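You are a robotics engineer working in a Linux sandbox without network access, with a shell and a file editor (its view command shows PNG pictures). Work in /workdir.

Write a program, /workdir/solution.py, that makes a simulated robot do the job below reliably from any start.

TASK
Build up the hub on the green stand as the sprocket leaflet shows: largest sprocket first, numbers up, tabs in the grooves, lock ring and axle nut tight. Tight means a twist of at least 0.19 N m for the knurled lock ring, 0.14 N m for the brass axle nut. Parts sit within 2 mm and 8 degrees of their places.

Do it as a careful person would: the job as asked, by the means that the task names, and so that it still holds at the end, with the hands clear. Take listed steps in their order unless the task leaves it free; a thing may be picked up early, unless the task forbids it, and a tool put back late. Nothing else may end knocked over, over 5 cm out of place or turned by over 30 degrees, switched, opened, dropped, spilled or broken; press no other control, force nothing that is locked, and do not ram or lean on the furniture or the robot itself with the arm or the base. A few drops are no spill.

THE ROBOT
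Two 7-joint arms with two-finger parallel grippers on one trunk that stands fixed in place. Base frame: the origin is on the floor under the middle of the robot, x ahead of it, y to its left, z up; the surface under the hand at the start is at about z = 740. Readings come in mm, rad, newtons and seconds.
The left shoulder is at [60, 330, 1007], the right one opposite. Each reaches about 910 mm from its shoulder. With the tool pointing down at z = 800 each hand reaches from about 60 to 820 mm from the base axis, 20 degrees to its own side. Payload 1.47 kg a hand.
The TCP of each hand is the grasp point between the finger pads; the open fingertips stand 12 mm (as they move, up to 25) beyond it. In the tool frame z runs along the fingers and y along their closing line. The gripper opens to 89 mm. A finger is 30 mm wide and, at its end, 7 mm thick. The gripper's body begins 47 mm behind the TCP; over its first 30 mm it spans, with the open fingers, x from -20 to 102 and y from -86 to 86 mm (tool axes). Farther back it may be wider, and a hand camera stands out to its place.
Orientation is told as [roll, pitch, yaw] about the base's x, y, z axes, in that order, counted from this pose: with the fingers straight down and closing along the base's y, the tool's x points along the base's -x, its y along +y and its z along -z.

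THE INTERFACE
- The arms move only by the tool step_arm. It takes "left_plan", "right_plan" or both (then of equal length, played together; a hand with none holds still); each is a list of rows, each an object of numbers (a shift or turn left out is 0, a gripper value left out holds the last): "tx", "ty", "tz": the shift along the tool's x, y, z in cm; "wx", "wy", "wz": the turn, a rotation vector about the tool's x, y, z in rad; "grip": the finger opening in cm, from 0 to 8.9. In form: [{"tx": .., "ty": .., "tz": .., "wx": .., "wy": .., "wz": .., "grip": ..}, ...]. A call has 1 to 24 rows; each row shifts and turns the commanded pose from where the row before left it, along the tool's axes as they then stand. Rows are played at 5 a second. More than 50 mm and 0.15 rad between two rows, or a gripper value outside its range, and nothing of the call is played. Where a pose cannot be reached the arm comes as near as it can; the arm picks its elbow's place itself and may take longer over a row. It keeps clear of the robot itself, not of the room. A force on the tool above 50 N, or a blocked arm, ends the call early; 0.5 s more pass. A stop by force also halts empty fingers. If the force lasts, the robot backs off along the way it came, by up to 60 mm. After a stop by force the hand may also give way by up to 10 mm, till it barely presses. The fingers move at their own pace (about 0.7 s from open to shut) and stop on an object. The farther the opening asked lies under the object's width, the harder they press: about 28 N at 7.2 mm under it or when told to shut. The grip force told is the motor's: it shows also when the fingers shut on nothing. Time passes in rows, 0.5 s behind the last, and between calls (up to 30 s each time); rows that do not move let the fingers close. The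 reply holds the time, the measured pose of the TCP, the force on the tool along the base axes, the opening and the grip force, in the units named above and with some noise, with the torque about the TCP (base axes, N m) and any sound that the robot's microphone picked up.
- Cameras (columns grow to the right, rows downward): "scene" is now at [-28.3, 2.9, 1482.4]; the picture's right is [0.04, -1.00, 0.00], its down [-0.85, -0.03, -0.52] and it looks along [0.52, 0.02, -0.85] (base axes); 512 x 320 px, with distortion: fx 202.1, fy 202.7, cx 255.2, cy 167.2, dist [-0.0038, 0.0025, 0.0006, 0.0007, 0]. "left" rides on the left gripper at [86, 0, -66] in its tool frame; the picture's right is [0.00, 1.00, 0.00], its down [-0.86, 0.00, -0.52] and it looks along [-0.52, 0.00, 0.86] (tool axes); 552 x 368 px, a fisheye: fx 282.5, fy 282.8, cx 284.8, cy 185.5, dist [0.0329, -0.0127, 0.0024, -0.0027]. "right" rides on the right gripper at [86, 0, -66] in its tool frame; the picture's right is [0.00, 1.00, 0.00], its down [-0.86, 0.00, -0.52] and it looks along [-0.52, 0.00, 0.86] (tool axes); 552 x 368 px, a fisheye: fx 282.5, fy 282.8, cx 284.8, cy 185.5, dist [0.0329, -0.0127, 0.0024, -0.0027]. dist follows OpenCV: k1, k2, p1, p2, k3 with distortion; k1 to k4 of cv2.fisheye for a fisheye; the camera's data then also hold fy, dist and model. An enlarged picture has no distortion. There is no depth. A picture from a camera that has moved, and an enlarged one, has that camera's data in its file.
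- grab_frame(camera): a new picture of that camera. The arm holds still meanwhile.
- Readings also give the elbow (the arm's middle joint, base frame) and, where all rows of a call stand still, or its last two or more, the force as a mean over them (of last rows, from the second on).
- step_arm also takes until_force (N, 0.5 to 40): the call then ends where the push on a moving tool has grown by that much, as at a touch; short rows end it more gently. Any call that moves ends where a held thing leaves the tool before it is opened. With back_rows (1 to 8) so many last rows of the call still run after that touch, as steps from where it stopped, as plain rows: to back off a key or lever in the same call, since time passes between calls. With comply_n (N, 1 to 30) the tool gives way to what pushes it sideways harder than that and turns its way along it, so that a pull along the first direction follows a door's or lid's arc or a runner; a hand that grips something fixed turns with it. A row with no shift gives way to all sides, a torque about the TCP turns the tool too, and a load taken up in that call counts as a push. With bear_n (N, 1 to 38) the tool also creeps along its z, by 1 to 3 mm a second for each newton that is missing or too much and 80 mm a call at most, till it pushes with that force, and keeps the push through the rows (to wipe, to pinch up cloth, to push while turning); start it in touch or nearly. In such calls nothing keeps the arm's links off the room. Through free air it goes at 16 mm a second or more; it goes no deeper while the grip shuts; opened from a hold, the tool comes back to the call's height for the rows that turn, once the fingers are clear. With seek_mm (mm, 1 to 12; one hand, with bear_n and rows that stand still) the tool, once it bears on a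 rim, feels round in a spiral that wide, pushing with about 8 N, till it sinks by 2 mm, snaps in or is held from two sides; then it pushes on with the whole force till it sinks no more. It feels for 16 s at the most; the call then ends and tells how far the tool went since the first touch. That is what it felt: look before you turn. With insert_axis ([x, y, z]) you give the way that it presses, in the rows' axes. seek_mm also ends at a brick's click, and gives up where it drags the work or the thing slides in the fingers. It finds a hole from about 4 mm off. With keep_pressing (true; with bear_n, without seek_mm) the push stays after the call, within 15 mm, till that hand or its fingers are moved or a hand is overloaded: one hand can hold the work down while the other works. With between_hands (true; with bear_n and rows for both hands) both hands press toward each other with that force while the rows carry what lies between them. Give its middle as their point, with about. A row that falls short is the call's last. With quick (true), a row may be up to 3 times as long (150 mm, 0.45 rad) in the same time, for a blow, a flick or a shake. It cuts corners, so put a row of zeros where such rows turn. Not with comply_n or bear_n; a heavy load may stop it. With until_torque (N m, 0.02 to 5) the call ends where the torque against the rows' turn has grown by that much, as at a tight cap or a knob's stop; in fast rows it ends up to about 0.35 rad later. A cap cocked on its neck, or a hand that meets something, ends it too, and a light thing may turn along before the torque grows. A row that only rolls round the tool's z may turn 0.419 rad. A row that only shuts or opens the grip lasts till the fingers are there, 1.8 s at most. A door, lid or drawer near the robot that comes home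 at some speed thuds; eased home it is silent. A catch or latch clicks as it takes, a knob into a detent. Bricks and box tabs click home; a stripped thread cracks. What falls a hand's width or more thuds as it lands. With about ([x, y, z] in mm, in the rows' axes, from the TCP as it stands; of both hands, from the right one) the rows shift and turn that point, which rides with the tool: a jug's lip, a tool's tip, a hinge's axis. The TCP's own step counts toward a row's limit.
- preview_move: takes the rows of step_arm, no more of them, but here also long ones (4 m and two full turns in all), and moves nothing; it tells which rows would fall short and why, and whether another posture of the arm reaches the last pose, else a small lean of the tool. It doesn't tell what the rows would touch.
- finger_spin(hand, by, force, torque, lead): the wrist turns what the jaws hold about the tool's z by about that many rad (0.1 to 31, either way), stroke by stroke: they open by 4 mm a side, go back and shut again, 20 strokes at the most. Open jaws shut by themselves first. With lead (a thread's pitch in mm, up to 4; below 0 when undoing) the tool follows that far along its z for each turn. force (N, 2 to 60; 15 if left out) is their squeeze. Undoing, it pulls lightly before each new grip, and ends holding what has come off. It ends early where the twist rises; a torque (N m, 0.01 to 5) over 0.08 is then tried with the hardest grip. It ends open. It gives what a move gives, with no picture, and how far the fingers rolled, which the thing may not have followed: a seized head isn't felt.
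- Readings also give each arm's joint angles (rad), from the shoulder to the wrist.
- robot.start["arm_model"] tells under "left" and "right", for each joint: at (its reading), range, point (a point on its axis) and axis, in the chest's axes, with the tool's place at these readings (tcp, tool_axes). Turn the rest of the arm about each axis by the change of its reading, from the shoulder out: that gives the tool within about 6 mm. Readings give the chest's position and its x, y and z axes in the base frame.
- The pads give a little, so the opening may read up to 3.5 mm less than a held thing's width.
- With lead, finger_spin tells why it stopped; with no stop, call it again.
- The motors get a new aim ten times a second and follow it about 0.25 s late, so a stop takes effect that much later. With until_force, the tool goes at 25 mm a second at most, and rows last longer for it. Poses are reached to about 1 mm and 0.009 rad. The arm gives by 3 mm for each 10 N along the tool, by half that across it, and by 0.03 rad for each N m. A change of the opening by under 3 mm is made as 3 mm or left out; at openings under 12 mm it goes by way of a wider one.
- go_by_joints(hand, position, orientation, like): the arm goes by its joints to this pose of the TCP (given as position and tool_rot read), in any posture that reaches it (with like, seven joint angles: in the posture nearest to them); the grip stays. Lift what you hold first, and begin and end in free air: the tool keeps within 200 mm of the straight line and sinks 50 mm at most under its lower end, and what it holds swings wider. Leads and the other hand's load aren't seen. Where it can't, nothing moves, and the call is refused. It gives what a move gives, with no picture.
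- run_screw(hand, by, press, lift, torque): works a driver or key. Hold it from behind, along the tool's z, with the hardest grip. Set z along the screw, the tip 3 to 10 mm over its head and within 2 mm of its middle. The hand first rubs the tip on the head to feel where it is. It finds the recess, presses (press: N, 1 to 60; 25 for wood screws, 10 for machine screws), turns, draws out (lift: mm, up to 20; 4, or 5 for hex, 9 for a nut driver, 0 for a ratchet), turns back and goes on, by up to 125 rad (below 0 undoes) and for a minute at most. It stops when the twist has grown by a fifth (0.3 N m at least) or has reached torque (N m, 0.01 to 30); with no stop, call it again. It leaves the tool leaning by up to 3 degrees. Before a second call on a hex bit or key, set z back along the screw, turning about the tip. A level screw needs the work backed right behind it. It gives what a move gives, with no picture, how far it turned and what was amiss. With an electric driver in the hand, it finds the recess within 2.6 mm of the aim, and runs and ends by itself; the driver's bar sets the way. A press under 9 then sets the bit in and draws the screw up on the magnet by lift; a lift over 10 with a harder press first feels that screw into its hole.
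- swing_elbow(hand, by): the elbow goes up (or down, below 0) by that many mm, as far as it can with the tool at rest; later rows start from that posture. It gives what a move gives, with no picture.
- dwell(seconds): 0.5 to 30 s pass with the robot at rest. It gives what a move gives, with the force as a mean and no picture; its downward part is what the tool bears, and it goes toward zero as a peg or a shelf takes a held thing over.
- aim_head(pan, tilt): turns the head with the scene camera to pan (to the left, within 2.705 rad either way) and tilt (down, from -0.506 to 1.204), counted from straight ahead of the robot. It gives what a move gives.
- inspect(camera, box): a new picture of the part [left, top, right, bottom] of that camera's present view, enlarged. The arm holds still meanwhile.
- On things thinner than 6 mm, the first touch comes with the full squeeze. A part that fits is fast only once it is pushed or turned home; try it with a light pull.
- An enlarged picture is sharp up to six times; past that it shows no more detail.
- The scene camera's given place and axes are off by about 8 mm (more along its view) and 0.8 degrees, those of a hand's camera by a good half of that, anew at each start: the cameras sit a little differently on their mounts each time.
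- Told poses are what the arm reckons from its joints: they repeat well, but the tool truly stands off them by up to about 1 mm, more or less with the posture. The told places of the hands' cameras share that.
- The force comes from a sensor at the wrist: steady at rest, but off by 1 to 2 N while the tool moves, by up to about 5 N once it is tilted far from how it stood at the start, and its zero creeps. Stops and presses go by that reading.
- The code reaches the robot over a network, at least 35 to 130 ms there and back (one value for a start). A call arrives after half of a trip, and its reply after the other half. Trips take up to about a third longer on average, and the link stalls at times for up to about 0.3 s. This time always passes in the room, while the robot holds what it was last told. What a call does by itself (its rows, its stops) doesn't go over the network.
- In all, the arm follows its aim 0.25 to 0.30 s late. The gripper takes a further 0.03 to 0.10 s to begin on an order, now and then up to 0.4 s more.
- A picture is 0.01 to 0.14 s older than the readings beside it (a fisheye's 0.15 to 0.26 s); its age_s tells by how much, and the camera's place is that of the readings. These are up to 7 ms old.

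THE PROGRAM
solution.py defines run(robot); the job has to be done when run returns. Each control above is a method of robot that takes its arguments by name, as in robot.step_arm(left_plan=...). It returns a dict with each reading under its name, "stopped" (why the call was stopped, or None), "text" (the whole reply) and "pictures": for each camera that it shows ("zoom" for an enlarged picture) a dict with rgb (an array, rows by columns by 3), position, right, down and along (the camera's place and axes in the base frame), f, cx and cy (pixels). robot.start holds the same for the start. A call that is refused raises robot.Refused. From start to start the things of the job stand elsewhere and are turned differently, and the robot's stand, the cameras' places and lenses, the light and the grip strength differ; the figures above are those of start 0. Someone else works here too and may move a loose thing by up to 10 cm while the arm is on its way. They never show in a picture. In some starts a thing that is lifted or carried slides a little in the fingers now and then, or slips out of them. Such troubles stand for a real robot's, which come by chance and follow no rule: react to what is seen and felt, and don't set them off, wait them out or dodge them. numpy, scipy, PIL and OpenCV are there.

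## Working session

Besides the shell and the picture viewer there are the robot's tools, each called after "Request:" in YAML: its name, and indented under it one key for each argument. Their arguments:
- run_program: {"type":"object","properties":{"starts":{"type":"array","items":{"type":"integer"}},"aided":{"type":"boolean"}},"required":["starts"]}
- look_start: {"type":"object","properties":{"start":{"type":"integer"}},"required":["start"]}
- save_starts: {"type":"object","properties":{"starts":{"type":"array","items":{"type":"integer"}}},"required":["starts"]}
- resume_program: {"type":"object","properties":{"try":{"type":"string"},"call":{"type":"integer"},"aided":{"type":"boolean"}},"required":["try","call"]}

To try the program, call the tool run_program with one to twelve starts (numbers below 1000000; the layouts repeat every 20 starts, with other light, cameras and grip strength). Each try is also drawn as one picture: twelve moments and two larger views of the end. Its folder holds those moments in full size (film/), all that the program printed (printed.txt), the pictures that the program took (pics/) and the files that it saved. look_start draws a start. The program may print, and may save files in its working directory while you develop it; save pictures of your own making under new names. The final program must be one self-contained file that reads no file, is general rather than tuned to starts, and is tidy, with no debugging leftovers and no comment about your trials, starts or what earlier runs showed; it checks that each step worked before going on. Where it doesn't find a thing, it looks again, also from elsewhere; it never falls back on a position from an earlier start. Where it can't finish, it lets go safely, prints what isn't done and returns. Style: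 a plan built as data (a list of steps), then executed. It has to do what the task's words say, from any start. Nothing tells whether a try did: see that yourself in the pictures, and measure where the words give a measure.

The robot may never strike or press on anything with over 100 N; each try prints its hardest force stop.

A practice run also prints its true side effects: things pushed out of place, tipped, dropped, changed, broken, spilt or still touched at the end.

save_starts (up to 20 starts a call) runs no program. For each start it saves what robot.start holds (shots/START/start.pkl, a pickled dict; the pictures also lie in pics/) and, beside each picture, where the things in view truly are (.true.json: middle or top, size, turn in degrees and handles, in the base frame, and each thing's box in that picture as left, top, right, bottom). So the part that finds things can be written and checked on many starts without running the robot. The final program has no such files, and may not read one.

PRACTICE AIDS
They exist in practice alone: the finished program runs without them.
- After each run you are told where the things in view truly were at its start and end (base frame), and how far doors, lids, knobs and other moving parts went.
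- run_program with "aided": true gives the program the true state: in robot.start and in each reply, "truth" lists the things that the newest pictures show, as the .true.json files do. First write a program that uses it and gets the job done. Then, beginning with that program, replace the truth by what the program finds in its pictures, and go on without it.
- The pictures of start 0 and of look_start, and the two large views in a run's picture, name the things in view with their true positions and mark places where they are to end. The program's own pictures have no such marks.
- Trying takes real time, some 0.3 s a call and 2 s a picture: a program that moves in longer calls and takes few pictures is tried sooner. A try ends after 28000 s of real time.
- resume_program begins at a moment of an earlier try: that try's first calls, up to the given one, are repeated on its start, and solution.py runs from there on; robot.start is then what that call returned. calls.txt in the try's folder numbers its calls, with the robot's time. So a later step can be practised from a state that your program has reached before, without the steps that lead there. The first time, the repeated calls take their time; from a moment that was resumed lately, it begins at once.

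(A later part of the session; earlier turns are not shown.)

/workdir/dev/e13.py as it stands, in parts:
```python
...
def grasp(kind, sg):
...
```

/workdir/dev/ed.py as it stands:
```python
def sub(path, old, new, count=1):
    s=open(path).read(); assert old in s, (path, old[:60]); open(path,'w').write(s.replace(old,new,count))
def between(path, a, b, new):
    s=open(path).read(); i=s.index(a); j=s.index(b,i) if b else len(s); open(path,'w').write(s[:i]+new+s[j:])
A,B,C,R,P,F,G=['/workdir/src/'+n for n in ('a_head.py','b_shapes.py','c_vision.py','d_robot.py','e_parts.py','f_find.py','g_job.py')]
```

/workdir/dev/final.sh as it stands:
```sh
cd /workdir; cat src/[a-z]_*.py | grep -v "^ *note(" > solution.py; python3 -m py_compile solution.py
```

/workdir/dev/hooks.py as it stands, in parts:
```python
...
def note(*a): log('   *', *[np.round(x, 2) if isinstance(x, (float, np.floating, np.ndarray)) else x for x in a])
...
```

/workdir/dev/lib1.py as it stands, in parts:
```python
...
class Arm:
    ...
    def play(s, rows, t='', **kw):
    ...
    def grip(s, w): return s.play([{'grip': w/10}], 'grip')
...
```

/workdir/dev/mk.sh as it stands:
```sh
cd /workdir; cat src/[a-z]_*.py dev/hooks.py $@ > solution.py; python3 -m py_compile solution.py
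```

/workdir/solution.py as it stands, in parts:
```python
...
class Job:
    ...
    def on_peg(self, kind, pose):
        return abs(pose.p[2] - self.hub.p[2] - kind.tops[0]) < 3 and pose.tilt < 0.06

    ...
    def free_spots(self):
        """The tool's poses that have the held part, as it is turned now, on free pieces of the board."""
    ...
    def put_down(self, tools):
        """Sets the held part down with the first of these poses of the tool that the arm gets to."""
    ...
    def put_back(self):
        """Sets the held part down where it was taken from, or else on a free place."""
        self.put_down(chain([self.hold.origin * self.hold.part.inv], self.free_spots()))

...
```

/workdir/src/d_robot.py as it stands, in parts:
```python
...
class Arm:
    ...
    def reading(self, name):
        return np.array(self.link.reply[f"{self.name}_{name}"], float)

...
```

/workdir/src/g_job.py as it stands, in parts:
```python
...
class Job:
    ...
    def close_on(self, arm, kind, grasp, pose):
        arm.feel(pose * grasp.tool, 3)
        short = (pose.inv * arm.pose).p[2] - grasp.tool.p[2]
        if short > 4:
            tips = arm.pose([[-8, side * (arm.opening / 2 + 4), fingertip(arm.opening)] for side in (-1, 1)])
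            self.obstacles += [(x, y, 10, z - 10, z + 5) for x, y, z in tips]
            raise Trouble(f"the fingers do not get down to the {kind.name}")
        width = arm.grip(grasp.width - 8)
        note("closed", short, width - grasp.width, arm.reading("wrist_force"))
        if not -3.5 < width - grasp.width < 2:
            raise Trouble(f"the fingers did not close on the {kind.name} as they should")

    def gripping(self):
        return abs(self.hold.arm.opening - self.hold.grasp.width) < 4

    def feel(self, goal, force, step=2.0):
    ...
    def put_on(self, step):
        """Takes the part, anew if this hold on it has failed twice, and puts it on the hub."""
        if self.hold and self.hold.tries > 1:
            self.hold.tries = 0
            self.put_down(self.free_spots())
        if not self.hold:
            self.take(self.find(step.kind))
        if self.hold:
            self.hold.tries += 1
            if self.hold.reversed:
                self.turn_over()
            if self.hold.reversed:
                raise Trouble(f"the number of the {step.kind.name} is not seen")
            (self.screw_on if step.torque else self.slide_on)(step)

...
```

```bash
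cd /workdir && cat src/d_robot.py src/e_parts.py
```

```text
# ---------------------------------------------------------------- the robot

class Trouble(Exception):
    """A step did not go as it should."""


class OutOfReach(Trouble):
    """An arm does not get to a pose."""


class Missing(Trouble):
    """A search has been in vain."""


class Link:
    """Calls the robot's controls and keeps the newest value of each reading."""

    def __init__(self, robot):
        self.robot, self.reply = robot, robot.start

    def __call__(self, control, **arguments):
        try:
            reply = getattr(self.robot, control)(**arguments)
        except self.robot.Refused as refusal:
            raise Trouble(f"{control} was refused: {refusal}")
        self.reply = {**self.reply, **reply}
        return reply


class Head:
    def __init__(self, link):
        self.link, self.whole = link, link.robot.start["pictures"]["scene"]

    @staticmethod
    def camera(picture):
        return Pose(picture["position"], np.column_stack([picture[k] for k in ("right", "down", "along")]))

    def aim(self, pan, tilt):
        self.link("aim_head", pan=pan, tilt=tilt)
        self.whole = self.link("grab_frame", camera="scene")["pictures"]["scene"]

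    def look(self, points=None):
        """An enlarged view of the points, or of all that the camera sees. None if they lie outside it."""
        size = np.array(self.whole["rgb"].shape[1::-1])
        low, high = np.zeros(2), size
        if points is not None:
            uv = View(self.whole, self.camera(self.whole)).pixels(points)
            low, high = np.clip(uv.min(0), 0, size), np.clip(uv.max(0), 0, size)
        if min(high - low) < 12:
            return None
        picture = self.link("inspect", camera="scene", box=[int(v) for v in (*low, *high)])["pictures"]["zoom"]
        return View(picture, self.camera(picture))


class Arm:
    def __init__(self, link, name):
        self.link, self.name, self.side = link, name, 1 if name == "left" else -1
        self.lens, self.model = link.robot.start["pictures"][name], link.robot.start["arm_model"][name]
        self.mount, self.aim, self.rests = CAMERA_MOUNT, self.pose, 1
        self.missed = []        # goals that it has lately failed to reach

    def reading(self, name):
        return np.array(self.link.reply[f"{self.name}_{name}"], float)

    @property
    def pose(self):
        turned = Rotation.from_euler("xyz", self.reading("tool_rot")).as_matrix()
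        return Pose(self.reading("position"), turned @ TOOL_DOWN)

    @property
    def opening(self):
        return float(self.reading("grip_width"))

    def heading(self, tool):
        """The tool's yaw, counted so that the wrist never turns through its end stop."""
        middle = 2.4 * self.side
        return middle + wrap(math.atan2(-tool.R[0, 1], tool.R[1, 1]) - middle)

    def rows_through(self, goals, step, swing=0.14, sink=25.0):
        """Rows along the straight ways from goal to goal, and the pose that they command. They are
        rounded as the robot rounds them, and each makes up for the rounding of the one before."""
        aim, rows = self.aim, []
        for goal in goals:
            start = aim
            spin = self.heading(goal) - self.heading(start)
            lean = rotvec((turn(z=spin) @ start.R).T @ goal.R)
            count = math.ceil(max(np.linalg.norm(goal.p - start.p) / step, (start.p[2] - goal.p[2]) / sink,
                                  (abs(spin) + np.linalg.norm(lean)) / swing, 0.5))
            for share in np.arange(1, count + 1) / count:
                axes = turn(z=share * spin) @ start.R @ turn(*share * lean)
                row = aim.inv * Pose(start.p + share * (goal.p - start.p), axes)
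                shift, twist = np.round(row.p, 1), np.round(rotvec(row.R), 3)
                rows.append(dict(zip(("tx", "ty", "tz", "wx", "wy", "wz"), map(float, [*shift / 10, *twist]))))
                aim = aim * Pose(shift, turn(*twist))
        return rows, aim

    def play(self, rows, **stops):
        """Plays the rows and returns why they were stopped, or None."""
        for first in range(0, len(rows), 24):
            stopped = self.link("step_arm", **{f"{self.name}_plan": rows[first:first + 24]}, **stops)["stopped"]
            if stopped:
                return stopped
        return None

    def move(self, *goals, step=45.0, opening=None, **stops):
        """Goes through free air, from goal to goal, and comes to rest. The poses reached scatter
        about the commanded ones, so their running mean keeps `aim` true."""
        rows, self.aim = self.rows_through(goals, step)
        if opening is not None:
            rows[0]["grip"] = round(opening / 10, 2)
        stopped = self.play(rows + [{}, {}], **stops)
        miss = self.aim.inv * self.pose
        if stopped or np.linalg.norm(miss.p) > 5 or angle_between(self.aim, self.pose) > 0.04:
            self.aim, self.rests = self.pose, 1
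            if stopped and "left the tool" in stopped:
                raise Trouble(f"the part slipped out of the {self.name} hand")
            self.missed.append(goals[-1])
            raise OutOfReach(f"the {self.name} arm did not get there: {stopped or 'it fell short'}")
        self.rests = min(self.rests + 1, 4)
        self.aim = self.aim * Pose(miss.p / self.rests, turn(*rotvec(miss.R) / self.rests))

    def feel(self, goal, force, step=2.0):
        """Goes towards the goal and tells whether a touch stopped it."""
        start = self.aim
        rows, self.aim = self.rows_through([goal], step)
        if not self.play(rows, until_force=force):
            return False
        way = self.aim.p - start.p
        self.aim, self.rests = Pose(start.p + way * ((self.pose.p - start.p) @ way) / (way @ way), self.aim.R), 1
        return True

    def grip(self, opening):
        self.play([{"grip": round(opening / 10, 2)}, {}, {}])
        return self.opening

    def spin(self, turns, **limit):
        """Turns what the fingers hold along a thread of 1 mm pitch, or back. Returns the turns that
        were made and why they ended early, or None."""
        start, made, stopped = self.pose.p[2], 0.0, None
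        for _ in range(6):
            left = (abs(turns) - made) * 2 * math.pi
            if stopped or left < 0.5:
                break
            if made:
                self.move(self.aim.at_height(start - math.copysign(made, turns)))
            reply = self.link("finger_spin", hand=self.name, by=math.copysign(min(left, 31), turns),
                              lead=math.copysign(1, turns), **limit)
            made, stopped = made + abs(reply["fingers rolled"]) / (2 * math.pi), reply["stopped"]
            note("spun", made, self.pose.p[2] - start, self.opening, stopped)
            self.unwind()
        return made, stopped

    def unwind(self):
        """Rolls the wrist back to the middle of its range."""
        roll = self.side * self.reading("joint angles")[6]
        count = math.ceil(abs(roll) / 0.4 + 1e-9)
        self.play([{"wz": round(roll / count, 3)}] * count + [{}, {}])
        self.aim = self.pose

    def chain(self, angles):
        """The joints' places and axes at these angles, and the tool's pose."""
        frame, joints = Pose(self.link.reply["chest position"], np.transpose(self.link.reply["chest axes"])), []
        for angle, at, point, axis in zip(angles, self.model["at"], self.model["point"], self.model["axis"]):
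            joints.append((frame(point), frame.R @ axis))
            frame = frame * Pose(point, turn(*np.multiply(axis, angle - at))) * Pose(np.negative(point))
        return joints, frame * Pose(self.model["tcp"], np.transpose(self.model["tool_axes"]))

    def posture_for(self, goal):
        """Joint angles for the goal with the elbow up, and how far they leave the tool from it."""
        bearing = self.side * -math.atan2(goal.p[1] - self.model["point"][0][1], goal.p[0] - self.model["point"][0][0])
        roll = wrap(bearing + self.side * self.heading(goal) - math.pi)
        angles = np.array([bearing + 0.3, 0, -0.3, 1.9, 0, 1.2, roll])
        for _ in range(30):
            joints, tool = self.chain(angles)
            slopes = np.array([[*np.cross(axis, tool.p - point), *300 * axis] for point, axis in joints]).T
            slopes[:, 2] = 0
            miss = np.append(goal.p - tool.p, 300 * rotvec(goal.R @ tool.R.T))
            change = slopes.T @ np.linalg.solve(slopes @ slopes.T + 100 * np.eye(6), miss)
            angles += change * min(1.0, 0.3 / (np.abs(change).max() + 1e-9))
        return angles, np.linalg.norm(miss)

    def forearm(self, goal):
        """Points along the middle of the wrist and the forearm with the tool at the goal."""
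        (elbow, _), (wrist, _) = self.chain(self.posture_for(goal)[0])[0][3:5]
        return np.vstack([np.linspace(goal([0, 0, -230]), wrist, 4), np.linspace(wrist, elbow, 10)])

    def reaches(self, goal):
        """Whether the arm gets to the goal in its working posture, away from the wrist's end stops."""
        if any(math.dist(goal.p, missed.p) < 100 and angle_between(goal, missed) < 0.3 for missed in self.missed):
            return False
        angles, miss = self.posture_for(goal)
        low, high = np.transpose(self.model["range"])
        free = (low + 0.25 < angles) & (angles < high - 0.25)
        return miss < 1 and 0.6 < angles[3] < high[3] - 0.015 and all(free[4:])

    def follows(self, *goals):
        """Whether the robot's own preview finds the way through the goals in reach."""
        reply = self.link("preview_move", **{f"{self.name}_plan": self.rows_through(goals, 200, 0.8, 200)[0]})
        return "fall short" not in reply["text"]

    @property
    def parking(self):
        return Pose([280, 480 * self.side, 1020], tool_axes(self.side * 1.571))

    def unfold(self):
        """Goes to the parking place by the joints, into the posture that it works in."""
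        self.link("go_by_joints", hand=self.name, position=self.parking.p.tolist(),
                  orientation=[0.0, 0.0, self.side * 1.571], like=self.posture_for(self.parking)[0].tolist())
        self.aim = self.parking

    def picture(self, point, radius):
        """An enlarged picture of what lies within `radius` of the point."""
        x, y, z = (self.pose * self.mount).inv(point)
        height, width = self.lens["rgb"].shape[:2]
        scale = self.lens["f"] * math.atan2(math.hypot(x, y), z) / (math.hypot(x, y) + 1e-9)
        half = float(np.clip(self.lens["f"] * radius / math.hypot(x, y, z), 46, height / 2))
        u = np.clip(self.lens["cx"] + scale * x, half, width - half)
        v = np.clip(self.lens["cy"] + scale * y, half, height - half)
        box = [int(round(edge)) for edge in (u - half, v - half, u + half, v + half)]
        return self.link("inspect", camera=self.name, box=box)["pictures"]["zoom"]

    def look(self, point, radius):
        picture = self.picture(point, radius)
        return hand_view(picture, self.pose, self.mount, self.opening)

    def calibrate(self):
        """Finds the camera's true place on the hand from pictures of the fingers."""
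        fits = []
        for opening in (30, 60, 89):
            self.grip(opening)
            picture = self.picture(self.pose([0, 0, fingertip(opening) - 8]), 24 + 0.55 * opening)
            fits.append(fit_mount(picture, self.opening))
        good = [mount for mount, support in fits if support > 0.75]
        if not good:
            raise Trouble(f"the {self.name} camera does not show its fingers clearly")
        self.mount = mean_pose(good)


# ---------------------------------------------------------------- the parts and how to hold them

TABLE, BOARD, STAND_TOP = -134.3, -125.3, -111.0        # heights in the hub's frame
BOARD_LOW, BOARD_HIGH, STAND_HALF = np.array([-172, -381]), np.array([159, 381]), 57


@dataclass(frozen=True)
class Grasp:
    tool: Pose              # in the part's frame
    width: float
    slanted: bool = False   # the hand comes in along its fingers, not from straight above
    drags: bool = False     # it only serves to pull the part along
    prone: bool = False     # the hand lies so low that it needs room, and a wrist that is not turned far
    handicap: float = 0.0

    @property
    def opening(self):
        return min(89.0, self.width + 6)


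def upright_grasp(yaw, width, depth, offset=0.0):
    """Fingers straight down, their tips `depth` under the part's top."""
    axes = tool_axes(yaw)
    return Grasp(Pose(-axes @ [offset, 0, fingertip(width) - depth], axes), width, handicap=0.3 * abs(offset))


def corner_grasp(yaw, pitch, width, depth, inset=0.0, **more):
    """Fingers leaning, their lowest corners `depth` under the part's top."""
    axes = tool_axes(yaw, pitch)
    corner = turn(z=yaw) @ [inset, 0, -depth]
    return Grasp(Pose(corner - axes @ [-15, 0, fingertip(width)], axes), width, **more)


def flat_grasps(yaws, width):
    """The fingertips are rounded and may ride over a sheet that lies on the board. Where the fingers
    lean far, the corners of their flat pads get down to its edge."""
    return [corner_grasp(yaw, pitch, width, 4.5, 2.8, prone=True, handicap=handicap)
            for pitch, handicap in ((1.12, 0), (1.0, 7)) for yaw in yaws]


def rim_grasps(radius, directions, depth):
    """Grasps across a rim, in the directions in which it is narrowest and lies flat on the pads."""
    half = math.pi / directions
    yaws, width = spins(directions, math.pi / 2 + half), 2 * radius * math.cos(half)
    return dict(grasps=[upright_grasp(yaw, width, depth) for yaw in yaws],
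                low_grasps=[corner_grasp(yaw, 0.16, width, 4) for yaw in yaws], flat_grasps=flat_grasps(yaws, width))


def window_grasps(width, first):
    """Grasps by the middle, through two windows, for what is wider than the jaws."""
    yaws = spins(6, first)
    return dict(grasps=[corner_grasp(yaw, math.pi / 4, width, 7) for yaw in yaws],
                low_grasps=[corner_grasp(yaw, 0.38, width, 4, 1) for yaw in yaws], flat_grasps=flat_grasps(yaws, width))


def tumbled_grasps(pose):
    """Grasps from straight above for the sleeve where it leans or lies on its side."""
    middle, fall = pose([0, 0, -6]), math.atan2(pose.R[1, 2], pose.R[0, 2])
    tools = [Pose(middle - axes @ [offset, 0, fingertip(18) - 5], axes)
             for axes in (tool_axes(fall), tool_axes(fall + math.pi)) for offset in (0, -10, 10)]
    return [Grasp(pose.inv * tool, 18, handicap=0.3 * abs((tool.inv(middle))[0])) for tool in tools]


def hooks(kind, pose):
    """Holds for reaching under the stack: shut fingers in the part's bore, or round a small part."""
    width, inset = (0, 0) if kind.bore > 10 else (22, 4)
    middle = level(pose([0, 0, -kind.height / 2]))
    tools = [middle * corner_grasp(yaw, pitch, width, 0, inset).tool for pitch in (0.9, 0.65) for yaw in spins(24)]
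    return [Grasp(pose.inv * tool, width, slanted=True, drags=True) for tool in tools]


@dataclass(frozen=True, eq=False)
class Kind:
    name: str
    shape: Callable
    radius: float
    bore: float
    height: float
    perch: float                # its top over the board while it sits on its peg
    grasps: list
    low_grasps: list = None     # for when it is off its peg, if those differ
    flat_grasps: list = None    # for when it lies flat
    corners: int = 0            # how often its outline repeats; 0 if it is round
    keyed: bool = False         # it has tabs, and a number by one of them
    face: tuple = (0, 0)        # the radii between which its colour is judged, or its number is printed
    tint: Callable = None       # of (redder, yellower) than its surroundings: 0 to 1
    tilts: tuple = (0.15, 0.3, 0.5, 0.7)    # how far it may lean where it has been dropped

    @property
    def tops(self):
        """The heights of its top on its peg, on the board and on the table, in the hub's frame."""
        return BOARD + self.perch, BOARD + self.height, TABLE + self.height

    @property
    def fitting_turns(self):
        """The turns about its axis that leave it the same to the hub and the fingers."""
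        return spins(3 if self.keyed else self.corners or 24)


def ramp(value, none, full):
    return np.clip((value - none) / (full - none), 0, 1)


def sprocket(teeth):
    radius, root = pitch_radius(teeth) + 2.25, pitch_radius(teeth) - 4.05
    if teeth > 21:
        grasps = window_grasps(47.0, 0)
    else:
        grasps = rim_grasps(radius, 12 if teeth >= 19 else 18, 5.5 if teeth > 12 else 4.2)
    middle, half = root - 2.35 if teeth >= 19 else (15.6 + root) / 2, min(2.2, (root - 15.6) / 4)
    return Kind(f"{teeth}-tooth sprocket", sprocket_shape(teeth), radius, 15.6, 2, 14, **grasps,
                corners=teeth, keyed=True, face=(middle - half, middle + half))


GUARD = Kind("spoke guard", guard_shape(), 61.5, 17.5, 2, 14, **window_grasps(55.6, math.pi / 6), corners=6)
SPROCKETS = [sprocket(teeth) for teeth in (28, 24, 21, 19, 17, 15, 13, 12)]
SPACER = Kind("spacer ring", ring_shape(21.0, 17.5, 2.3), 21, 17.5, 2.85, 12.9, **rim_grasps(21, 18, 3.7),
              face=(18, 20.5), tint=lambda redder, yellower: ramp(redder, 0.1, 0.3))
LOCK_RING = Kind("lock ring", ring_shape(20.87, 14.72, 8.6), 21, 14.7, 9, 17, rim_grasps(21, 12, 6)["grasps"],
                 face=(15.5, 20), tint=lambda redder, yellower: ramp(yellower, 0, -0.15))
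SLEEVE = Kind("sleeve", sleeve_shape(), 9, 5.3, 12, 17,
              [upright_grasp(yaw, 18, 8, offset) for offset in (0, -10, 10) for yaw in spins(24)]
              + [corner_grasp(yaw, pitch, 18, 10, 4, slanted=True, handicap=3.5 + 8 * pitch)
                 for pitch in (0.25, 0.45) for yaw in spins(24)],
              face=(5.8, 8.2), tint=lambda redder, yellower: ramp(yellower, 0.02, -0.12),
              tilts=(0.3, 0.55, 0.8, math.pi / 2))
NUT = Kind("axle nut", nut_shape(), 9.7, 5, 9, 17, [upright_grasp(yaw, 16.8, 6) for yaw in spins(6, math.pi / 2)],
           corners=6, face=(5.8, 8.0), tint=lambda redder, yellower: ramp(yellower, 0.02, 0.15))


@dataclass(frozen=True)
class Step:
    kind: Kind
    mouth: float        # the height on the hub at which its bore has to find the shaft
    seat: float         # the height of its underside when it is home
    torque: float = 0   # N m, for the parts that are screwed on

    @property
    def top(self):
        return self.seat + self.kind.height


def build_plan():
    """The leaflet's steps."""
    stack = [GUARD, SPROCKETS[0]]
    for kind in SPROCKETS[1:]:
        stack += [SPACER, kind]
    plan, height = [], SHOULDER
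    for kind in stack:
        plan.append(Step(kind, BODY_TOP, height))
        height += kind.height
    return plan + [Step(LOCK_RING, THREAD_TOP, height, torque=0.28),
                   Step(SLEEVE, AXLE_TOP, THREAD_TOP),
                   Step(NUT, AXLE_TOP, THREAD_TOP + SLEEVE.height, torque=0.2)]


# ---------------------------------------------------------------- room for the hand

def block(xs, ys, zs):
    ticks = [np.linspace(a, b, 2 + int(abs(b - a) / 9)) for a, b in (xs, ys, zs)]
    return np.stack(np.meshgrid(*ticks), -1).reshape(-1, 3)


def hand_points(opening):
    """Points that fill the hand, in the tool frame."""
    y, tip = opening / 2, fingertip(opening)
    knuckle = np.array([0, 55 + 0.37 * opening, -36 - 0.38 * opening])
    link = np.linspace([0, y + 16, tip - 42], knuckle, 7)
    finger = np.vstack([block((-15, 15), (y, y + 7), (tip - 40, tip)),
                        block((-10, 10), (y + 7, y + 14), (tip - 42, tip - 10)), link + [7, 0, 0], link - [7, 0, 0],
                        block((-7, 7), (knuckle[1],) * 2, (knuckle[2] - 20, knuckle[2]))])
    body = [block((-21 - 0.16 * back, 31 + 0.07 * back), (-53, 53), (-47 - back,) * 2) for back in range(0, 161, 16)]
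    return np.vstack([finger, finger * [1, -1, 1], *body,
                      block((-59, -34), (-18, 18), (-124, -83)), block((82, 114), (-15, 15), (-102, -66))])


def box_clearance(points, low, high, top):
    """The least distance from the points to a box with these corners that stands on the table."""
    beside = np.maximum(low - points[:, :2], points[:, :2] - high).max(1)
    return np.maximum(beside, points[:, 2] - top).min()


def clearance(points, columns):
    """The least distance from the points to upright columns (x, y, radius, low, high)."""
    x, y, radius, low, high = np.reshape(columns, (-1, 5)).T[:, :, None]
    beside = np.hypot(points[:, 0] - x, points[:, 1] - y) - radius
    beyond = np.maximum(low - points[:, 2], points[:, 2] - high)
    outside, inside = np.hypot(np.maximum(beside, 0), np.maximum(beyond, 0)), np.minimum(np.maximum(beside, beyond), 0)
    return float((outside + inside).min(initial=np.inf))
```

```bash
cd /workdir && cat > /tmp/e1.py <<'EOF'
exec(open('/workdir/dev/ed.py').read())
sub(R, '''    def heading(self, tool):''', '''    def grips(self, width, excess=4.0):
        """Whether the fingers press on something of about this width."""
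        return -5 < self.opening - width < excess and self.reading("finger_force") > 4

    def heading(self, tool):''')
sub(G, '''        width = arm.grip(grasp.width - 8)
        note("closed", short, width - grasp.width, arm.reading("wrist_force"))
        if not -3.5 < width - grasp.width < 2:
''', '''        arm.grip(grasp.width - 8)
        note("closed", short, arm.opening - grasp.width, arm.reading("wrist_force"), arm.reading("finger_force"))
        if not arm.grips(grasp.width, excess=2):
''')
sub(G, '''        return abs(self.hold.arm.opening - self.hold.grasp.width) < 4
''', '''        return self.hold.arm.grips(self.hold.grasp.width)
''')
sub(R, '''        self.play([{"grip": round(opening / 10, 2)}, {}, {}])
        return self.opening
''', '''        self.play([{"grip": round(opening / 10, 2)}, {}, {}])
''')
EOF
python3 /tmp/e1.py; grep -n "= arm.grip\|= self.grip\|\.grip(.*) *[<>-]" src/*.py dev/t16.py dev/t5.py dev/hooks.py; cat dev/t16.py; cat dev/t5.py; cat dev/hooks.py; cat dev/keys.py; grep -l "no free place" runs/*/log.txt | head; awk 'length>120 {print FILENAME": "FNR}' src/*.py
```

```text
def lay_random(job, rng):
    hold = job.hold; kind, arm = hold.kind, hold.arm; lying = arm.aim * hold.part
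    overhang = max(r for _, r, _, _ in job.bulk(job.done))
    for _ in range(4000):
        q = np.array([rng.uniform(-150, 125), rng.normal(0, 140), BOARD + kind.height]); p = job.bench(q)
        if abs(q[1]) > 340 or clearance((p - UP)[None], job.loose_things()) < kind.radius + 1: continue
        if box_clearance(q[None], -STAND_HALF, STAND_HALF, STAND_TOP) < kind.radius + 2 or job.off_axis(p) < kind.radius + overhang + 6: continue
        tool = level(p, lying.yaw + rng.uniform(-1.5, 1.5)) * hold.part.inv; swept = job.swept(tool, hold.grasp)
        if job.room(swept, [0, 0], job.done) > 3 and job.gets_to(arm, tool, tool + 150 * UP):
            note('LAY', kind.name, q, 'REV' * hold.reversed); job.put_down([tool]); return True
    note('NOLAY')

def run(robot):
    L = layout(robot); rng = np.random.default_rng(L); t0 = _time.time()
    plan = build_plan()
    if L % 2 == 0:
        kinds, h, short = [GUARD] + SPROCKETS[:1] + [SPACER] + SPROCKETS[1:], SHOULDER, []
        for k in kinds: short.append(Step(k, BODY_TOP, h)); h += k.height
        count = len(short); plan = short + [s for s in plan if s.kind is SPACER][1:] + plan[-3:]
    else:
        kinds, h, short = SPROCKETS[::-1][:6], SHOULDER, []
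        for k in kinds: short.append(Step(k, BODY_TOP, h)); h += k.height
        count = len(short); plan = short + [s for s in plan if s.kind not in kinds]
    job = Job(robot, plan); job.prepare()
    for step in plan[:count]:
        if _time.time() - t0 > 35 * 60: break
        note('=====', job.done, step.kind.name); job.tried.clear()
        try:
            job.take(job.find(step.kind))
            if step.kind.keyed and rng.random() < 0.25: job.turn_over()
            lay_random(job, rng)
        except Trouble as e:
            note('TROUBLE in harness', e); job.back_off()
        try: job.fit(step)
        except Trouble as e:
            note('GIVING UP', e); break
        job.done += 1; job.sort_sightings()
    job.withdraw()

def side_view(job):
    for arm in job.arms:
        for h in (0.5, 0.0, 1.0, 1.57, 2.2, 3.14):
            R = tool_axes(arm.side * h, -0.55); back = turn(z=arm.side * h) @ [-1, 0, 0]
            T = Pose(job.hub.p + 200 * back + 25 * UP - R @ CAMERA_MOUNT.p, R)
            if arm.reaches(T) and arm.reaches(T + 100 * UP):
                job.travel(arm, T, opening=89); arm.look(job.hub([0, 0, 2]), 42); note('side view'); job.park(); return

def run(robot):
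    job = Job(robot, build_plan()); job.carry_out()
    if job.done == len(job.plan): side_view(job)


# ======== dev hooks
import builtins, pickle, time as _time
np.set_printoptions(suppress=True, precision=2, linewidth=200)
_LOG = open('log.txt', 'a')
def log(*a): builtins.print(*a, file=_LOG, flush=True)
_N = [0, 0]
_call = Link.__call__
def _logged(self, control, **a):
    _N[0] += 1
    try: r = _call(self, control, **a)
    except Trouble as e: log('#', _N[0], control, 'REFUSED', e); raise
    h = a.get('hand') or ('left' if 'left_plan' in a else 'right' if 'right_plan' in a else None)
    if control == 'preview_move': 'every row is in reach' in r['text'] or log('#', _N[0], 'PREVIEW', r['text'][:400])
    elif h:
        extra = {k: v for k, v in a.items() if k not in ('hand', 'left_plan', 'right_plan', 'like', 'position', 'orientation')}
        log(f"#{_N[0]} t={r['time']} {control[:4]} {h[0]} n={len(a.get(h+'_plan', []))} {extra or ''} p{r[h+'_position']} r{r[h+'_tool_rot']} F{r[h+'_wrist_force']} T{r[h+'_torque']} w={r[h+'_grip_width']} gf={r[h+'_finger_force']} q7={r[h+'_joint angles'][6]} {(r['stopped'] or '').replace('the force on the tool changed by as much as was asked; the commanded pose now lies on the row','F').replace(' hand)',')').replace('stopped in row','STOP')[:400].split(chr(39)+'s line')[0]} {r.get('sound', '')}")
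        if control == 'finger_spin': log('   ', {k: v for k, v in r.items() if not k.startswith(('left', 'right', 'chest', 'head', 'text', 'pictures', 'truth'))})
    return r
Link.__call__ = _logged
_vinit = View.__init__
def _vsave(self, picture, camera):
    _vinit(self, picture, camera); self.n = _N[0]
View.__init__ = _vsave
def dump(name, view, **more):
    ok, buf = cv2.imencode('.png', view.rgb)
    pickle.dump(dict(png=buf, f=view.f, cx=view.centre[0], cy=view.centre[1], cam=(view.camera.p, view.camera.R), **more), open(name + '.pkl', 'wb'))
_look = Arm.look
def _looked(self, point, radius):
    v = _look(self, point, radius); dump(f'v{_N[0]:03d}', v, tool=(self.pose.p, self.pose.R), w=self.opening, P=np.array(point), arm=self.name); return v
Arm.look = _looked
_hlook = Head.look
def _hlooked(self, points=None):
    v = _hlook(self, points)
    if v is not None: dump(f'h{_N[0]:03d}', v)
    return v
Head.look = _hlooked
def note(*a): log('   *', *[np.round(x, 2) if isinstance(x, (float, np.floating, np.ndarray)) else x for x in a])
_survey = Job.survey
def _surveyed(self, *a):
    _survey(self, *a); note('hub', self.hub.p, self.hub.yaw, 'head error', self.head_error, [(h.p, round(h.yaw, 3)) for h in self.hubs.values()])
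    for k in dict.fromkeys(s.kind for s in self.sightings): note(k.name, *[f'{s.score:.2f}{(s.pose.p - self.hub.p)[:2].round()}' for s in self.sightings if s.kind is k])
Job.survey = _surveyed
def print(*a):
    if not str(a[0]).startswith('trying again'): builtins.print(*a)

KEYS = {0: (447.8, 223.9, 1018.0), 1: (406.3, 495.5, 1102.2), 2: (393.2, 244.8, 1120.9), 3: (354.5, 167.2, 1119.5), 4: (388.4, 251.5, 1077.9), 5: (516.9, 86.9, 1046.3), 6: (376.9, 106.5, 1071.3), 7: (422.5, 189.4, 1082.1), 8: (477.8, 347.6, 1046.2), 9: (328.7, 212.7, 1123.8), 10: (441.7, 138.4, 1031.3), 11: (455.0, 215.2, 1050.7), 12: (448.8, 112.3, 1026.9), 13: (393.7, 243.3, 1084.5), 14: (425.0, 316.3, 1048.6), 15: (425.8, 181.5, 1027.5), 16: (343.7, 187.4, 1123.6), 17: (425.3, 182.3, 1036.4), 18: (372.7, 118.4, 1073.1), 19: (429.1, 171.4, 1030.2)}
def layout(robot): return min(KEYS, key=lambda s: math.dist(KEYS[s], robot.start["left_position"]))
runs/051_start7/log.txt
src/g_job.py: 435
src/g_job.py: 631
src/g_job.py: 783
```

```bash
cd /workdir && cat > /tmp/e2.py <<'EOF'
exec(open('/workdir/dev/ed.py').read())
sub(G, '''            self.hold.tries = 0
            self.put_down(self.free_spots())
''', '''            self.hold.tries = 0
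            if self.hold.kind.flat_grasps and self.on_peg(self.hold.kind, self.hold.origin):
                self.put_back()
            else:
                self.put_down(self.free_spots())
''')
EOF
python3 /tmp/e2.py; rm -rf bak/src11; cp -r src bak/src11; sh dev/final.sh; python3 -m pyflakes solution.py 2>&1 | head; cat /tmp/chk.py | head -40; timeout 500 python3 /tmp/chk.py | tail -30
```

```text
python3.13: No module named pyflakes
exec(open('/workdir/dev/venv.py').read())
REL={'spoke':(68,317),'28':(72,167),'24':(75,-293),'21':(-90,312),'19':(85,-163),'17':(-55,186),'15':(-15,-144),'13':(-138,6),'12':(-32,-239)}
SP=[(-148,228),(-142,158),(-142,88),(-142,-76),(-135,-143),(-132,-211),(-120,-279)]
def mk(hx,hy,done=0):
    job=Job(FakeRobot(0),build_plan()); job.hub=job.bench=level([hx,hy,874.]); job.hubs={a:job.hub for a in job.arms}; sp=list(SP); poses=[]
    for k,st in enumerate(job.plan[:16]):
        xy=sp.pop(0) if st.kind is SPACER else REL[st.kind.name.split()[0].split('-')[0]]
        pose=job.hub*level([*xy,st.kind.tops[0]]); poses.append(pose)
        if k>=done: job.sightings.append(Sighting(st.kind,pose,0.9))
        else: job.obstacles.append((*pose.p[:2],min(st.kind.radius,24),0,pose.p[2]))
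    job.done=done
    return job,poses
if __name__=='__main__':
  for hx,hy in [(400,-47),(400,53),(450,-97),(450,3),(500,-97),(550,53)]:
    for k in (0,1,3,5,9,14):
        job,poses=mk(hx,hy,k); kind=job.plan[k].kind; out=[]
        for mode in (0,1):
            if mode: job.gets_to=lambda arm,*t: all(map(arm.reaches,t))
            job.arms[0].follows=job.arms[1].follows=lambda *a: True
            arm,g,room=job.choose_grasp(kind,poses[k],k); job.hold=Hold(arm,kind,g,g.tool.inv,poses[k],False); job.choose_turn()
            out.append((arm.name,round(arm.heading(poses[k]*g.tool),2),round(job.hold.yaw,2))); job.hold=None
        pts=arm.forearm(poses[k]*g.tool)
        if out[0]!=out[1] or k<4: print(hx,hy,kind.name[:8],out[0]==out[1],out[1],round(job.hub_clearance(pts,19)),round(job.clutter_clearance(pts)))
400 -47 spoke gu True ('left', 1.57, 0.0) 362 201
400 -47 28-tooth True ('left', 1.05, 0.0) 247 140
400 -47 24-tooth True ('right', -1.05, 0.0) 324 137
400 53 spoke gu True ('left', 1.57, 0.0) 348 201
400 53 28-tooth True ('left', 1.05, 0.0) 242 140
400 53 24-tooth True ('right', -1.05, 0.0) 344 137
450 -97 spoke gu True ('left', 1.57, 0.0) 375 201
450 -97 28-tooth True ('left', 1.05, 0.0) 253 140
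450 -97 24-tooth True ('right', -1.05, 0.0) 316 137
450 3 spoke gu True ('left', 1.57, 0.0) 348 201
450 3 28-tooth True ('left', 1.05, 0.0) 247 140
450 3 24-tooth True ('right', -1.05, 0.0) 330 137
500 -97 spoke gu True ('left', 1.57, 0.0) 369 201
500 -97 28-tooth True ('left', 1.05, 0.0) 256 140
500 -97 24-tooth True ('right', -1.05, 0.0) 306 137
550 53 spoke gu True ('left', 1.57, 0.0) 335 201
550 53 28-tooth True ('left', 1.05, 0.0) 252 140
550 53 24-tooth True ('right', -1.05, 0.0) 336 137
```

```bash
cd /workdir && sed -i 's/35 \* 60/28 * 60/' dev/t16.py && sh dev/mk.sh dev/keys.py dev/t16.py
```

```text
(no output)
```

Request:
run_program:
  starts: [3,7,11,4]
  aided: true

```text
start 3: the program ran to its end; ended at 1183 s after 468 calls; force stops 0; side effects: none; picture: runs/057_start3/film.png
truly, at the start (base frame, mm): spoke guard middle [568.0, 270.0, 762.0], turned -90.0 degrees; twenty-eight-tooth sprocket middle [572.0, 120.0, 762.0], turned -90.0 degrees; spacer ring middle [352.0, 181.0, 760.0], turned -90.0 degrees; twenty-four-tooth sprocket middle [575.0, -340.0, 762.0], turned -90.0 degrees; spacer ring middle [358.0, 111.0, 760.0], turned -90.0 degrees; twenty-one-tooth sprocket middle [410.0, 265.0, 762.0], turned -90.0 degrees; spacer ring middle [358.0, 41.0, 760.0], turned -90.0 degrees; nineteen-tooth sprocket middle [585.0, -210.0, 762.0], turned -90.0 degrees; spacer ring middle [358.0, -123.0, 760.0], turned -90.0 degrees; seventeen-tooth sprocket middle [445.0, 139.0, 762.0], turned -90.0 degrees; spacer ring middle [365.0, -190.0, 760.0], turned -90.0 degrees; fifteen-tooth sprocket middle [485.0, -191.0, 762.0], turned -90.0 degrees; spacer ring middle [368.0, -258.0, 760.0], turned -90.0 degrees; thirteen-tooth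 sprocket middle [362.0, -41.0, 762.0], turned -90.0 degrees; spacer ring middle [380.0, -326.0, 760.0], turned -90.0 degrees; twelve-tooth sprocket middle [468.0, -286.0, 762.0], turned -90.0 degrees
truly, at the end (base frame, mm): spoke guard middle [568.0, 270.0, 762.0], turned -90.0 degrees; twenty-eight-tooth sprocket middle [572.0, 121.0, 762.0], turned -90.0 degrees; spacer ring middle [352.0, 181.0, 760.0], turned -90.0 degrees; twenty-four-tooth sprocket middle [575.0, -340.0, 762.0], turned -90.0 degrees; spacer ring middle [358.0, 111.0, 760.0], turned -90.0 degrees; twenty-one-tooth sprocket middle [410.0, 265.0, 762.0], turned -90.0 degrees; spacer ring middle [358.0, 41.0, 760.0], turned -90.0 degrees; nineteen-tooth sprocket middle [585.0, -210.0, 762.0], turned -90.0 degrees; spacer ring middle [358.0, -123.0, 760.0], turned -90.0 degrees; seventeen-tooth sprocket middle [490.0, -44.0, 876.0], turned -102.0 degrees; spacer ring middle [365.0, -191.0, 760.0], turned -90.0 degrees; fifteen-tooth sprocket middle [484.0, -39.0, 842.0], turned 150.0 degrees; spacer ring middle [368.0, -259.0, 760.0], turned -90.0 degrees; thirteen-tooth sprocket middle [486.0, -39.0, 840.0], turned 30.0 degrees; spacer ring middle [380.0, -326.0, 760.0], turned -90.0 degrees; twelve-tooth sprocket middle [485.0, -41.0, 838.0], turned -90.0 degrees

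start 7: the program ran to its end; ended at 917 s after 465 calls; force stops 0; side effects: none; picture: runs/057_start7/film.png
truly, at the start (base frame, mm): spoke guard middle [518.0, 320.0, 762.0], turned -90.0 degrees; twenty-eight-tooth sprocket middle [522.0, 170.0, 762.0], turned -90.0 degrees; spacer ring middle [302.0, 231.0, 760.0], turned -90.0 degrees; twenty-four-tooth sprocket middle [525.0, -290.0, 762.0], turned -90.0 degrees; spacer ring middle [308.0, 161.0, 760.0], turned -90.0 degrees; twenty-one-tooth sprocket middle [360.0, 315.0, 762.0], turned -90.0 degrees; spacer ring middle [308.0, 91.0, 760.0], turned -90.0 degrees; nineteen-tooth sprocket middle [535.0, -160.0, 762.0], turned -90.0 degrees; spacer ring middle [308.0, -73.0, 760.0], turned -90.0 degrees; seventeen-tooth sprocket middle [395.0, 189.0, 762.0], turned -90.0 degrees; spacer ring middle [315.0, -141.0, 760.0], turned -90.0 degrees; fifteen-tooth sprocket middle [435.0, -141.0, 762.0], turned -90.0 degrees; spacer ring middle [318.0, -209.0, 760.0], turned -90.0 degrees; thirteen-tooth sprocket middle [312.0, 9.0, 762.0], turned -90.0 degrees; spacer ring middle [330.0, -277.0, 760.0], turned -90.0 degrees; twelve-tooth sprocket middle [418.0, -236.0, 762.0], turned -90.0 degrees
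truly, at the end (base frame, mm): spoke guard middle [518.0, 320.0, 762.0], turned -90.0 degrees; twenty-eight-tooth sprocket middle [522.0, 170.0, 762.0], turned -90.0 degrees; spacer ring middle [302.0, 231.0, 760.0], turned -90.0 degrees; twenty-four-tooth sprocket middle [525.0, -290.0, 762.0], turned -90.0 degrees; spacer ring middle [308.0, 161.0, 760.0], turned -90.0 degrees; twenty-one-tooth sprocket middle [435.0, 10.0, 848.0], turned -90.0 degrees; spacer ring middle [308.0, 91.0, 760.0], turned -90.0 degrees; nineteen-tooth sprocket middle [435.0, 10.0, 846.0], turned -90.0 degrees; spacer ring middle [315.0, -67.0, 759.0], turned -88.0 degrees; seventeen-tooth sprocket middle [434.0, 11.0, 844.0], turned 150.0 degrees; spacer ring middle [315.0, -141.0, 760.0], turned -90.0 degrees; fifteen-tooth sprocket middle [434.0, 11.0, 842.0], turned 148.0 degrees; spacer ring middle [318.0, -209.0, 760.0], turned -90.0 degrees; thirteen-tooth sprocket middle [435.0, 9.0, 840.0], turned -92.0 degrees; spacer ring middle [330.0, -277.0, 760.0], turned -90.0 degrees; twelve-tooth sprocket middle [435.0, 9.0, 838.0], turned -90.0 degrees

start 11: the program ran to its end; ended at 946 s after 441 calls; force stops 0; side effects: none; picture: runs/057_start11/film.png
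truly, at the start (base frame, mm): spoke guard middle [618.0, 320.0, 762.0], turned -90.0 degrees; twenty-eight-tooth sprocket middle [622.0, 170.0, 762.0], turned -90.0 degrees; spacer ring middle [402.0, 232.0, 760.0], turned -90.0 degrees; twenty-four-tooth sprocket middle [625.0, -290.0, 762.0], turned -90.0 degrees; spacer ring middle [408.0, 162.0, 760.0], turned -90.0 degrees; twenty-one-tooth sprocket middle [460.0, 315.0, 762.0], turned -90.0 degrees; spacer ring middle [408.0, 92.0, 760.0], turned -90.0 degrees; nineteen-tooth sprocket middle [635.0, -160.0, 762.0], turned -90.0 degrees; spacer ring middle [408.0, -72.0, 760.0], turned -90.0 degrees; seventeen-tooth sprocket middle [495.0, 189.0, 762.0], turned -90.0 degrees; spacer ring middle [415.0, -140.0, 760.0], turned -90.0 degrees; fifteen-tooth sprocket middle [535.0, -141.0, 762.0], turned -90.0 degrees; spacer ring middle [418.0, -208.0, 760.0], turned -90.0 degrees; thirteen-tooth sprocket middle [412.0, 9.0, 762.0], turned -90.0 degrees; spacer ring middle [430.0, -276.0, 760.0], turned -90.0 degrees; twelve-tooth sprocket middle [518.0, -236.0, 762.0], turned -90.0 degrees
truly, at the end (base frame, mm): spoke guard middle [618.0, 320.0, 762.0], turned -90.0 degrees; twenty-eight-tooth sprocket middle [622.0, 170.0, 762.0], turned -90.0 degrees; spacer ring middle [402.0, 232.0, 760.0], turned -90.0 degrees; twenty-four-tooth sprocket middle [625.0, -290.0, 762.0], turned -90.0 degrees; spacer ring middle [408.0, 162.0, 760.0], turned -90.0 degrees; twenty-one-tooth sprocket middle [535.0, 10.0, 848.0], turned -90.0 degrees; spacer ring middle [408.0, 92.0, 760.0], turned -90.0 degrees; nineteen-tooth sprocket middle [535.0, 10.0, 846.0], turned -87.0 degrees; spacer ring middle [408.0, -72.0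, 760.0], turned -90.0 degrees; seventeen-tooth sprocket middle [535.0, 9.0, 844.0], turned -89.0 degrees; spacer ring middle [415.0, -140.0, 760.0], turned -90.0 degrees; fifteen-tooth sprocket middle [535.0, 9.0, 842.0], turned -89.0 degrees; spacer ring middle [418.0, -208.0, 760.0], turned -90.0 degrees; thirteen-tooth sprocket middle [535.0, 9.0, 840.0], turned -89.0 degrees; spacer ring middle [430.0, -276.0, 760.0], turned -90.0 degrees; twelve-tooth sprocket middle [535.0, 10.0, 838.0], turned -89.0 degrees

start 4: the program ran to its end; ended at 1038 s after 517 calls; force stops 0; side effects: none; picture: runs/057_start4/film.png
truly, at the start (base frame, mm): spoke guard middle [618.0, 370.0, 762.0], turned -90.0 degrees; twenty-eight-tooth sprocket middle [622.0, 220.0, 762.0], turned -90.0 degrees; spacer ring middle [402.0, 282.0, 760.0], turned -90.0 degrees; twenty-four-tooth sprocket middle [625.0, -240.0, 762.0], turned -90.0 degrees; spacer ring middle [408.0, 212.0, 760.0], turned -90.0 degrees; twenty-one-tooth sprocket middle [460.0, 365.0, 762.0], turned -90.0 degrees; spacer ring middle [408.0, 142.0, 760.0], turned -90.0 degrees; nineteen-tooth sprocket middle [635.0, -110.0, 762.0], turned -90.0 degrees; spacer ring middle [408.0, -22.0, 760.0], turned -90.0 degrees; seventeen-tooth sprocket middle [495.0, 239.0, 762.0], turned -90.0 degrees; spacer ring middle [415.0, -90.0, 760.0], turned -90.0 degrees; fifteen-tooth sprocket middle [535.0, -91.0, 762.0], turned -90.0 degrees; spacer ring middle [418.0, -158.0, 760.0], turned -90.0 degrees; thirteen-tooth sprocket middle [412.0, 59.0, 762.0], turned -90.0 degrees; spacer ring middle [430.0, -226.0, 760.0], turned -90.0 degrees; twelve-tooth sprocket middle [518.0, -186.0, 762.0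], turned -90.0 degrees
truly, at the end (base frame, mm): spoke guard middle [535.0, 60.0, 838.0], turned -91.0 degrees; twenty-eight-tooth sprocket middle [683.0, 16.0, 750.0], turned -78.0 degrees; spacer ring middle [402.0, 282.0, 760.0], turned -90.0 degrees; twenty-four-tooth sprocket middle [625.0, -240.0, 762.0], turned -90.0 degrees; spacer ring middle [408.0, 212.0, 760.0], turned -90.0 degrees; twenty-one-tooth sprocket middle [460.0, 365.0, 762.0], turned -90.0 degrees; spacer ring middle [408.0, 142.0, 760.0], turned -90.0 degrees; nineteen-tooth sprocket middle [635.0, -110.0, 762.0], turned -90.0 degrees; spacer ring middle [408.0, -22.0, 760.0], turned -90.0 degrees; seventeen-tooth sprocket middle [495.0, 239.0, 762.0], turned -90.0 degrees; spacer ring middle [415.0, -90.0, 760.0], turned -90.0 degrees; fifteen-tooth sprocket middle [535.0, -91.0, 762.0], turned -90.0 degrees; spacer ring middle [418.0, -158.0, 760.0], turned -90.0 degrees; thirteen-tooth sprocket middle [412.0, 59.0, 762.0], turned -90.0 degrees; spacer ring middle [430.0, -226.0, 760.0], turned -90.0 degrees; twelve-tooth sprocket middle [518.0, -186.0, 762.0], turned -90.0 degrees
```

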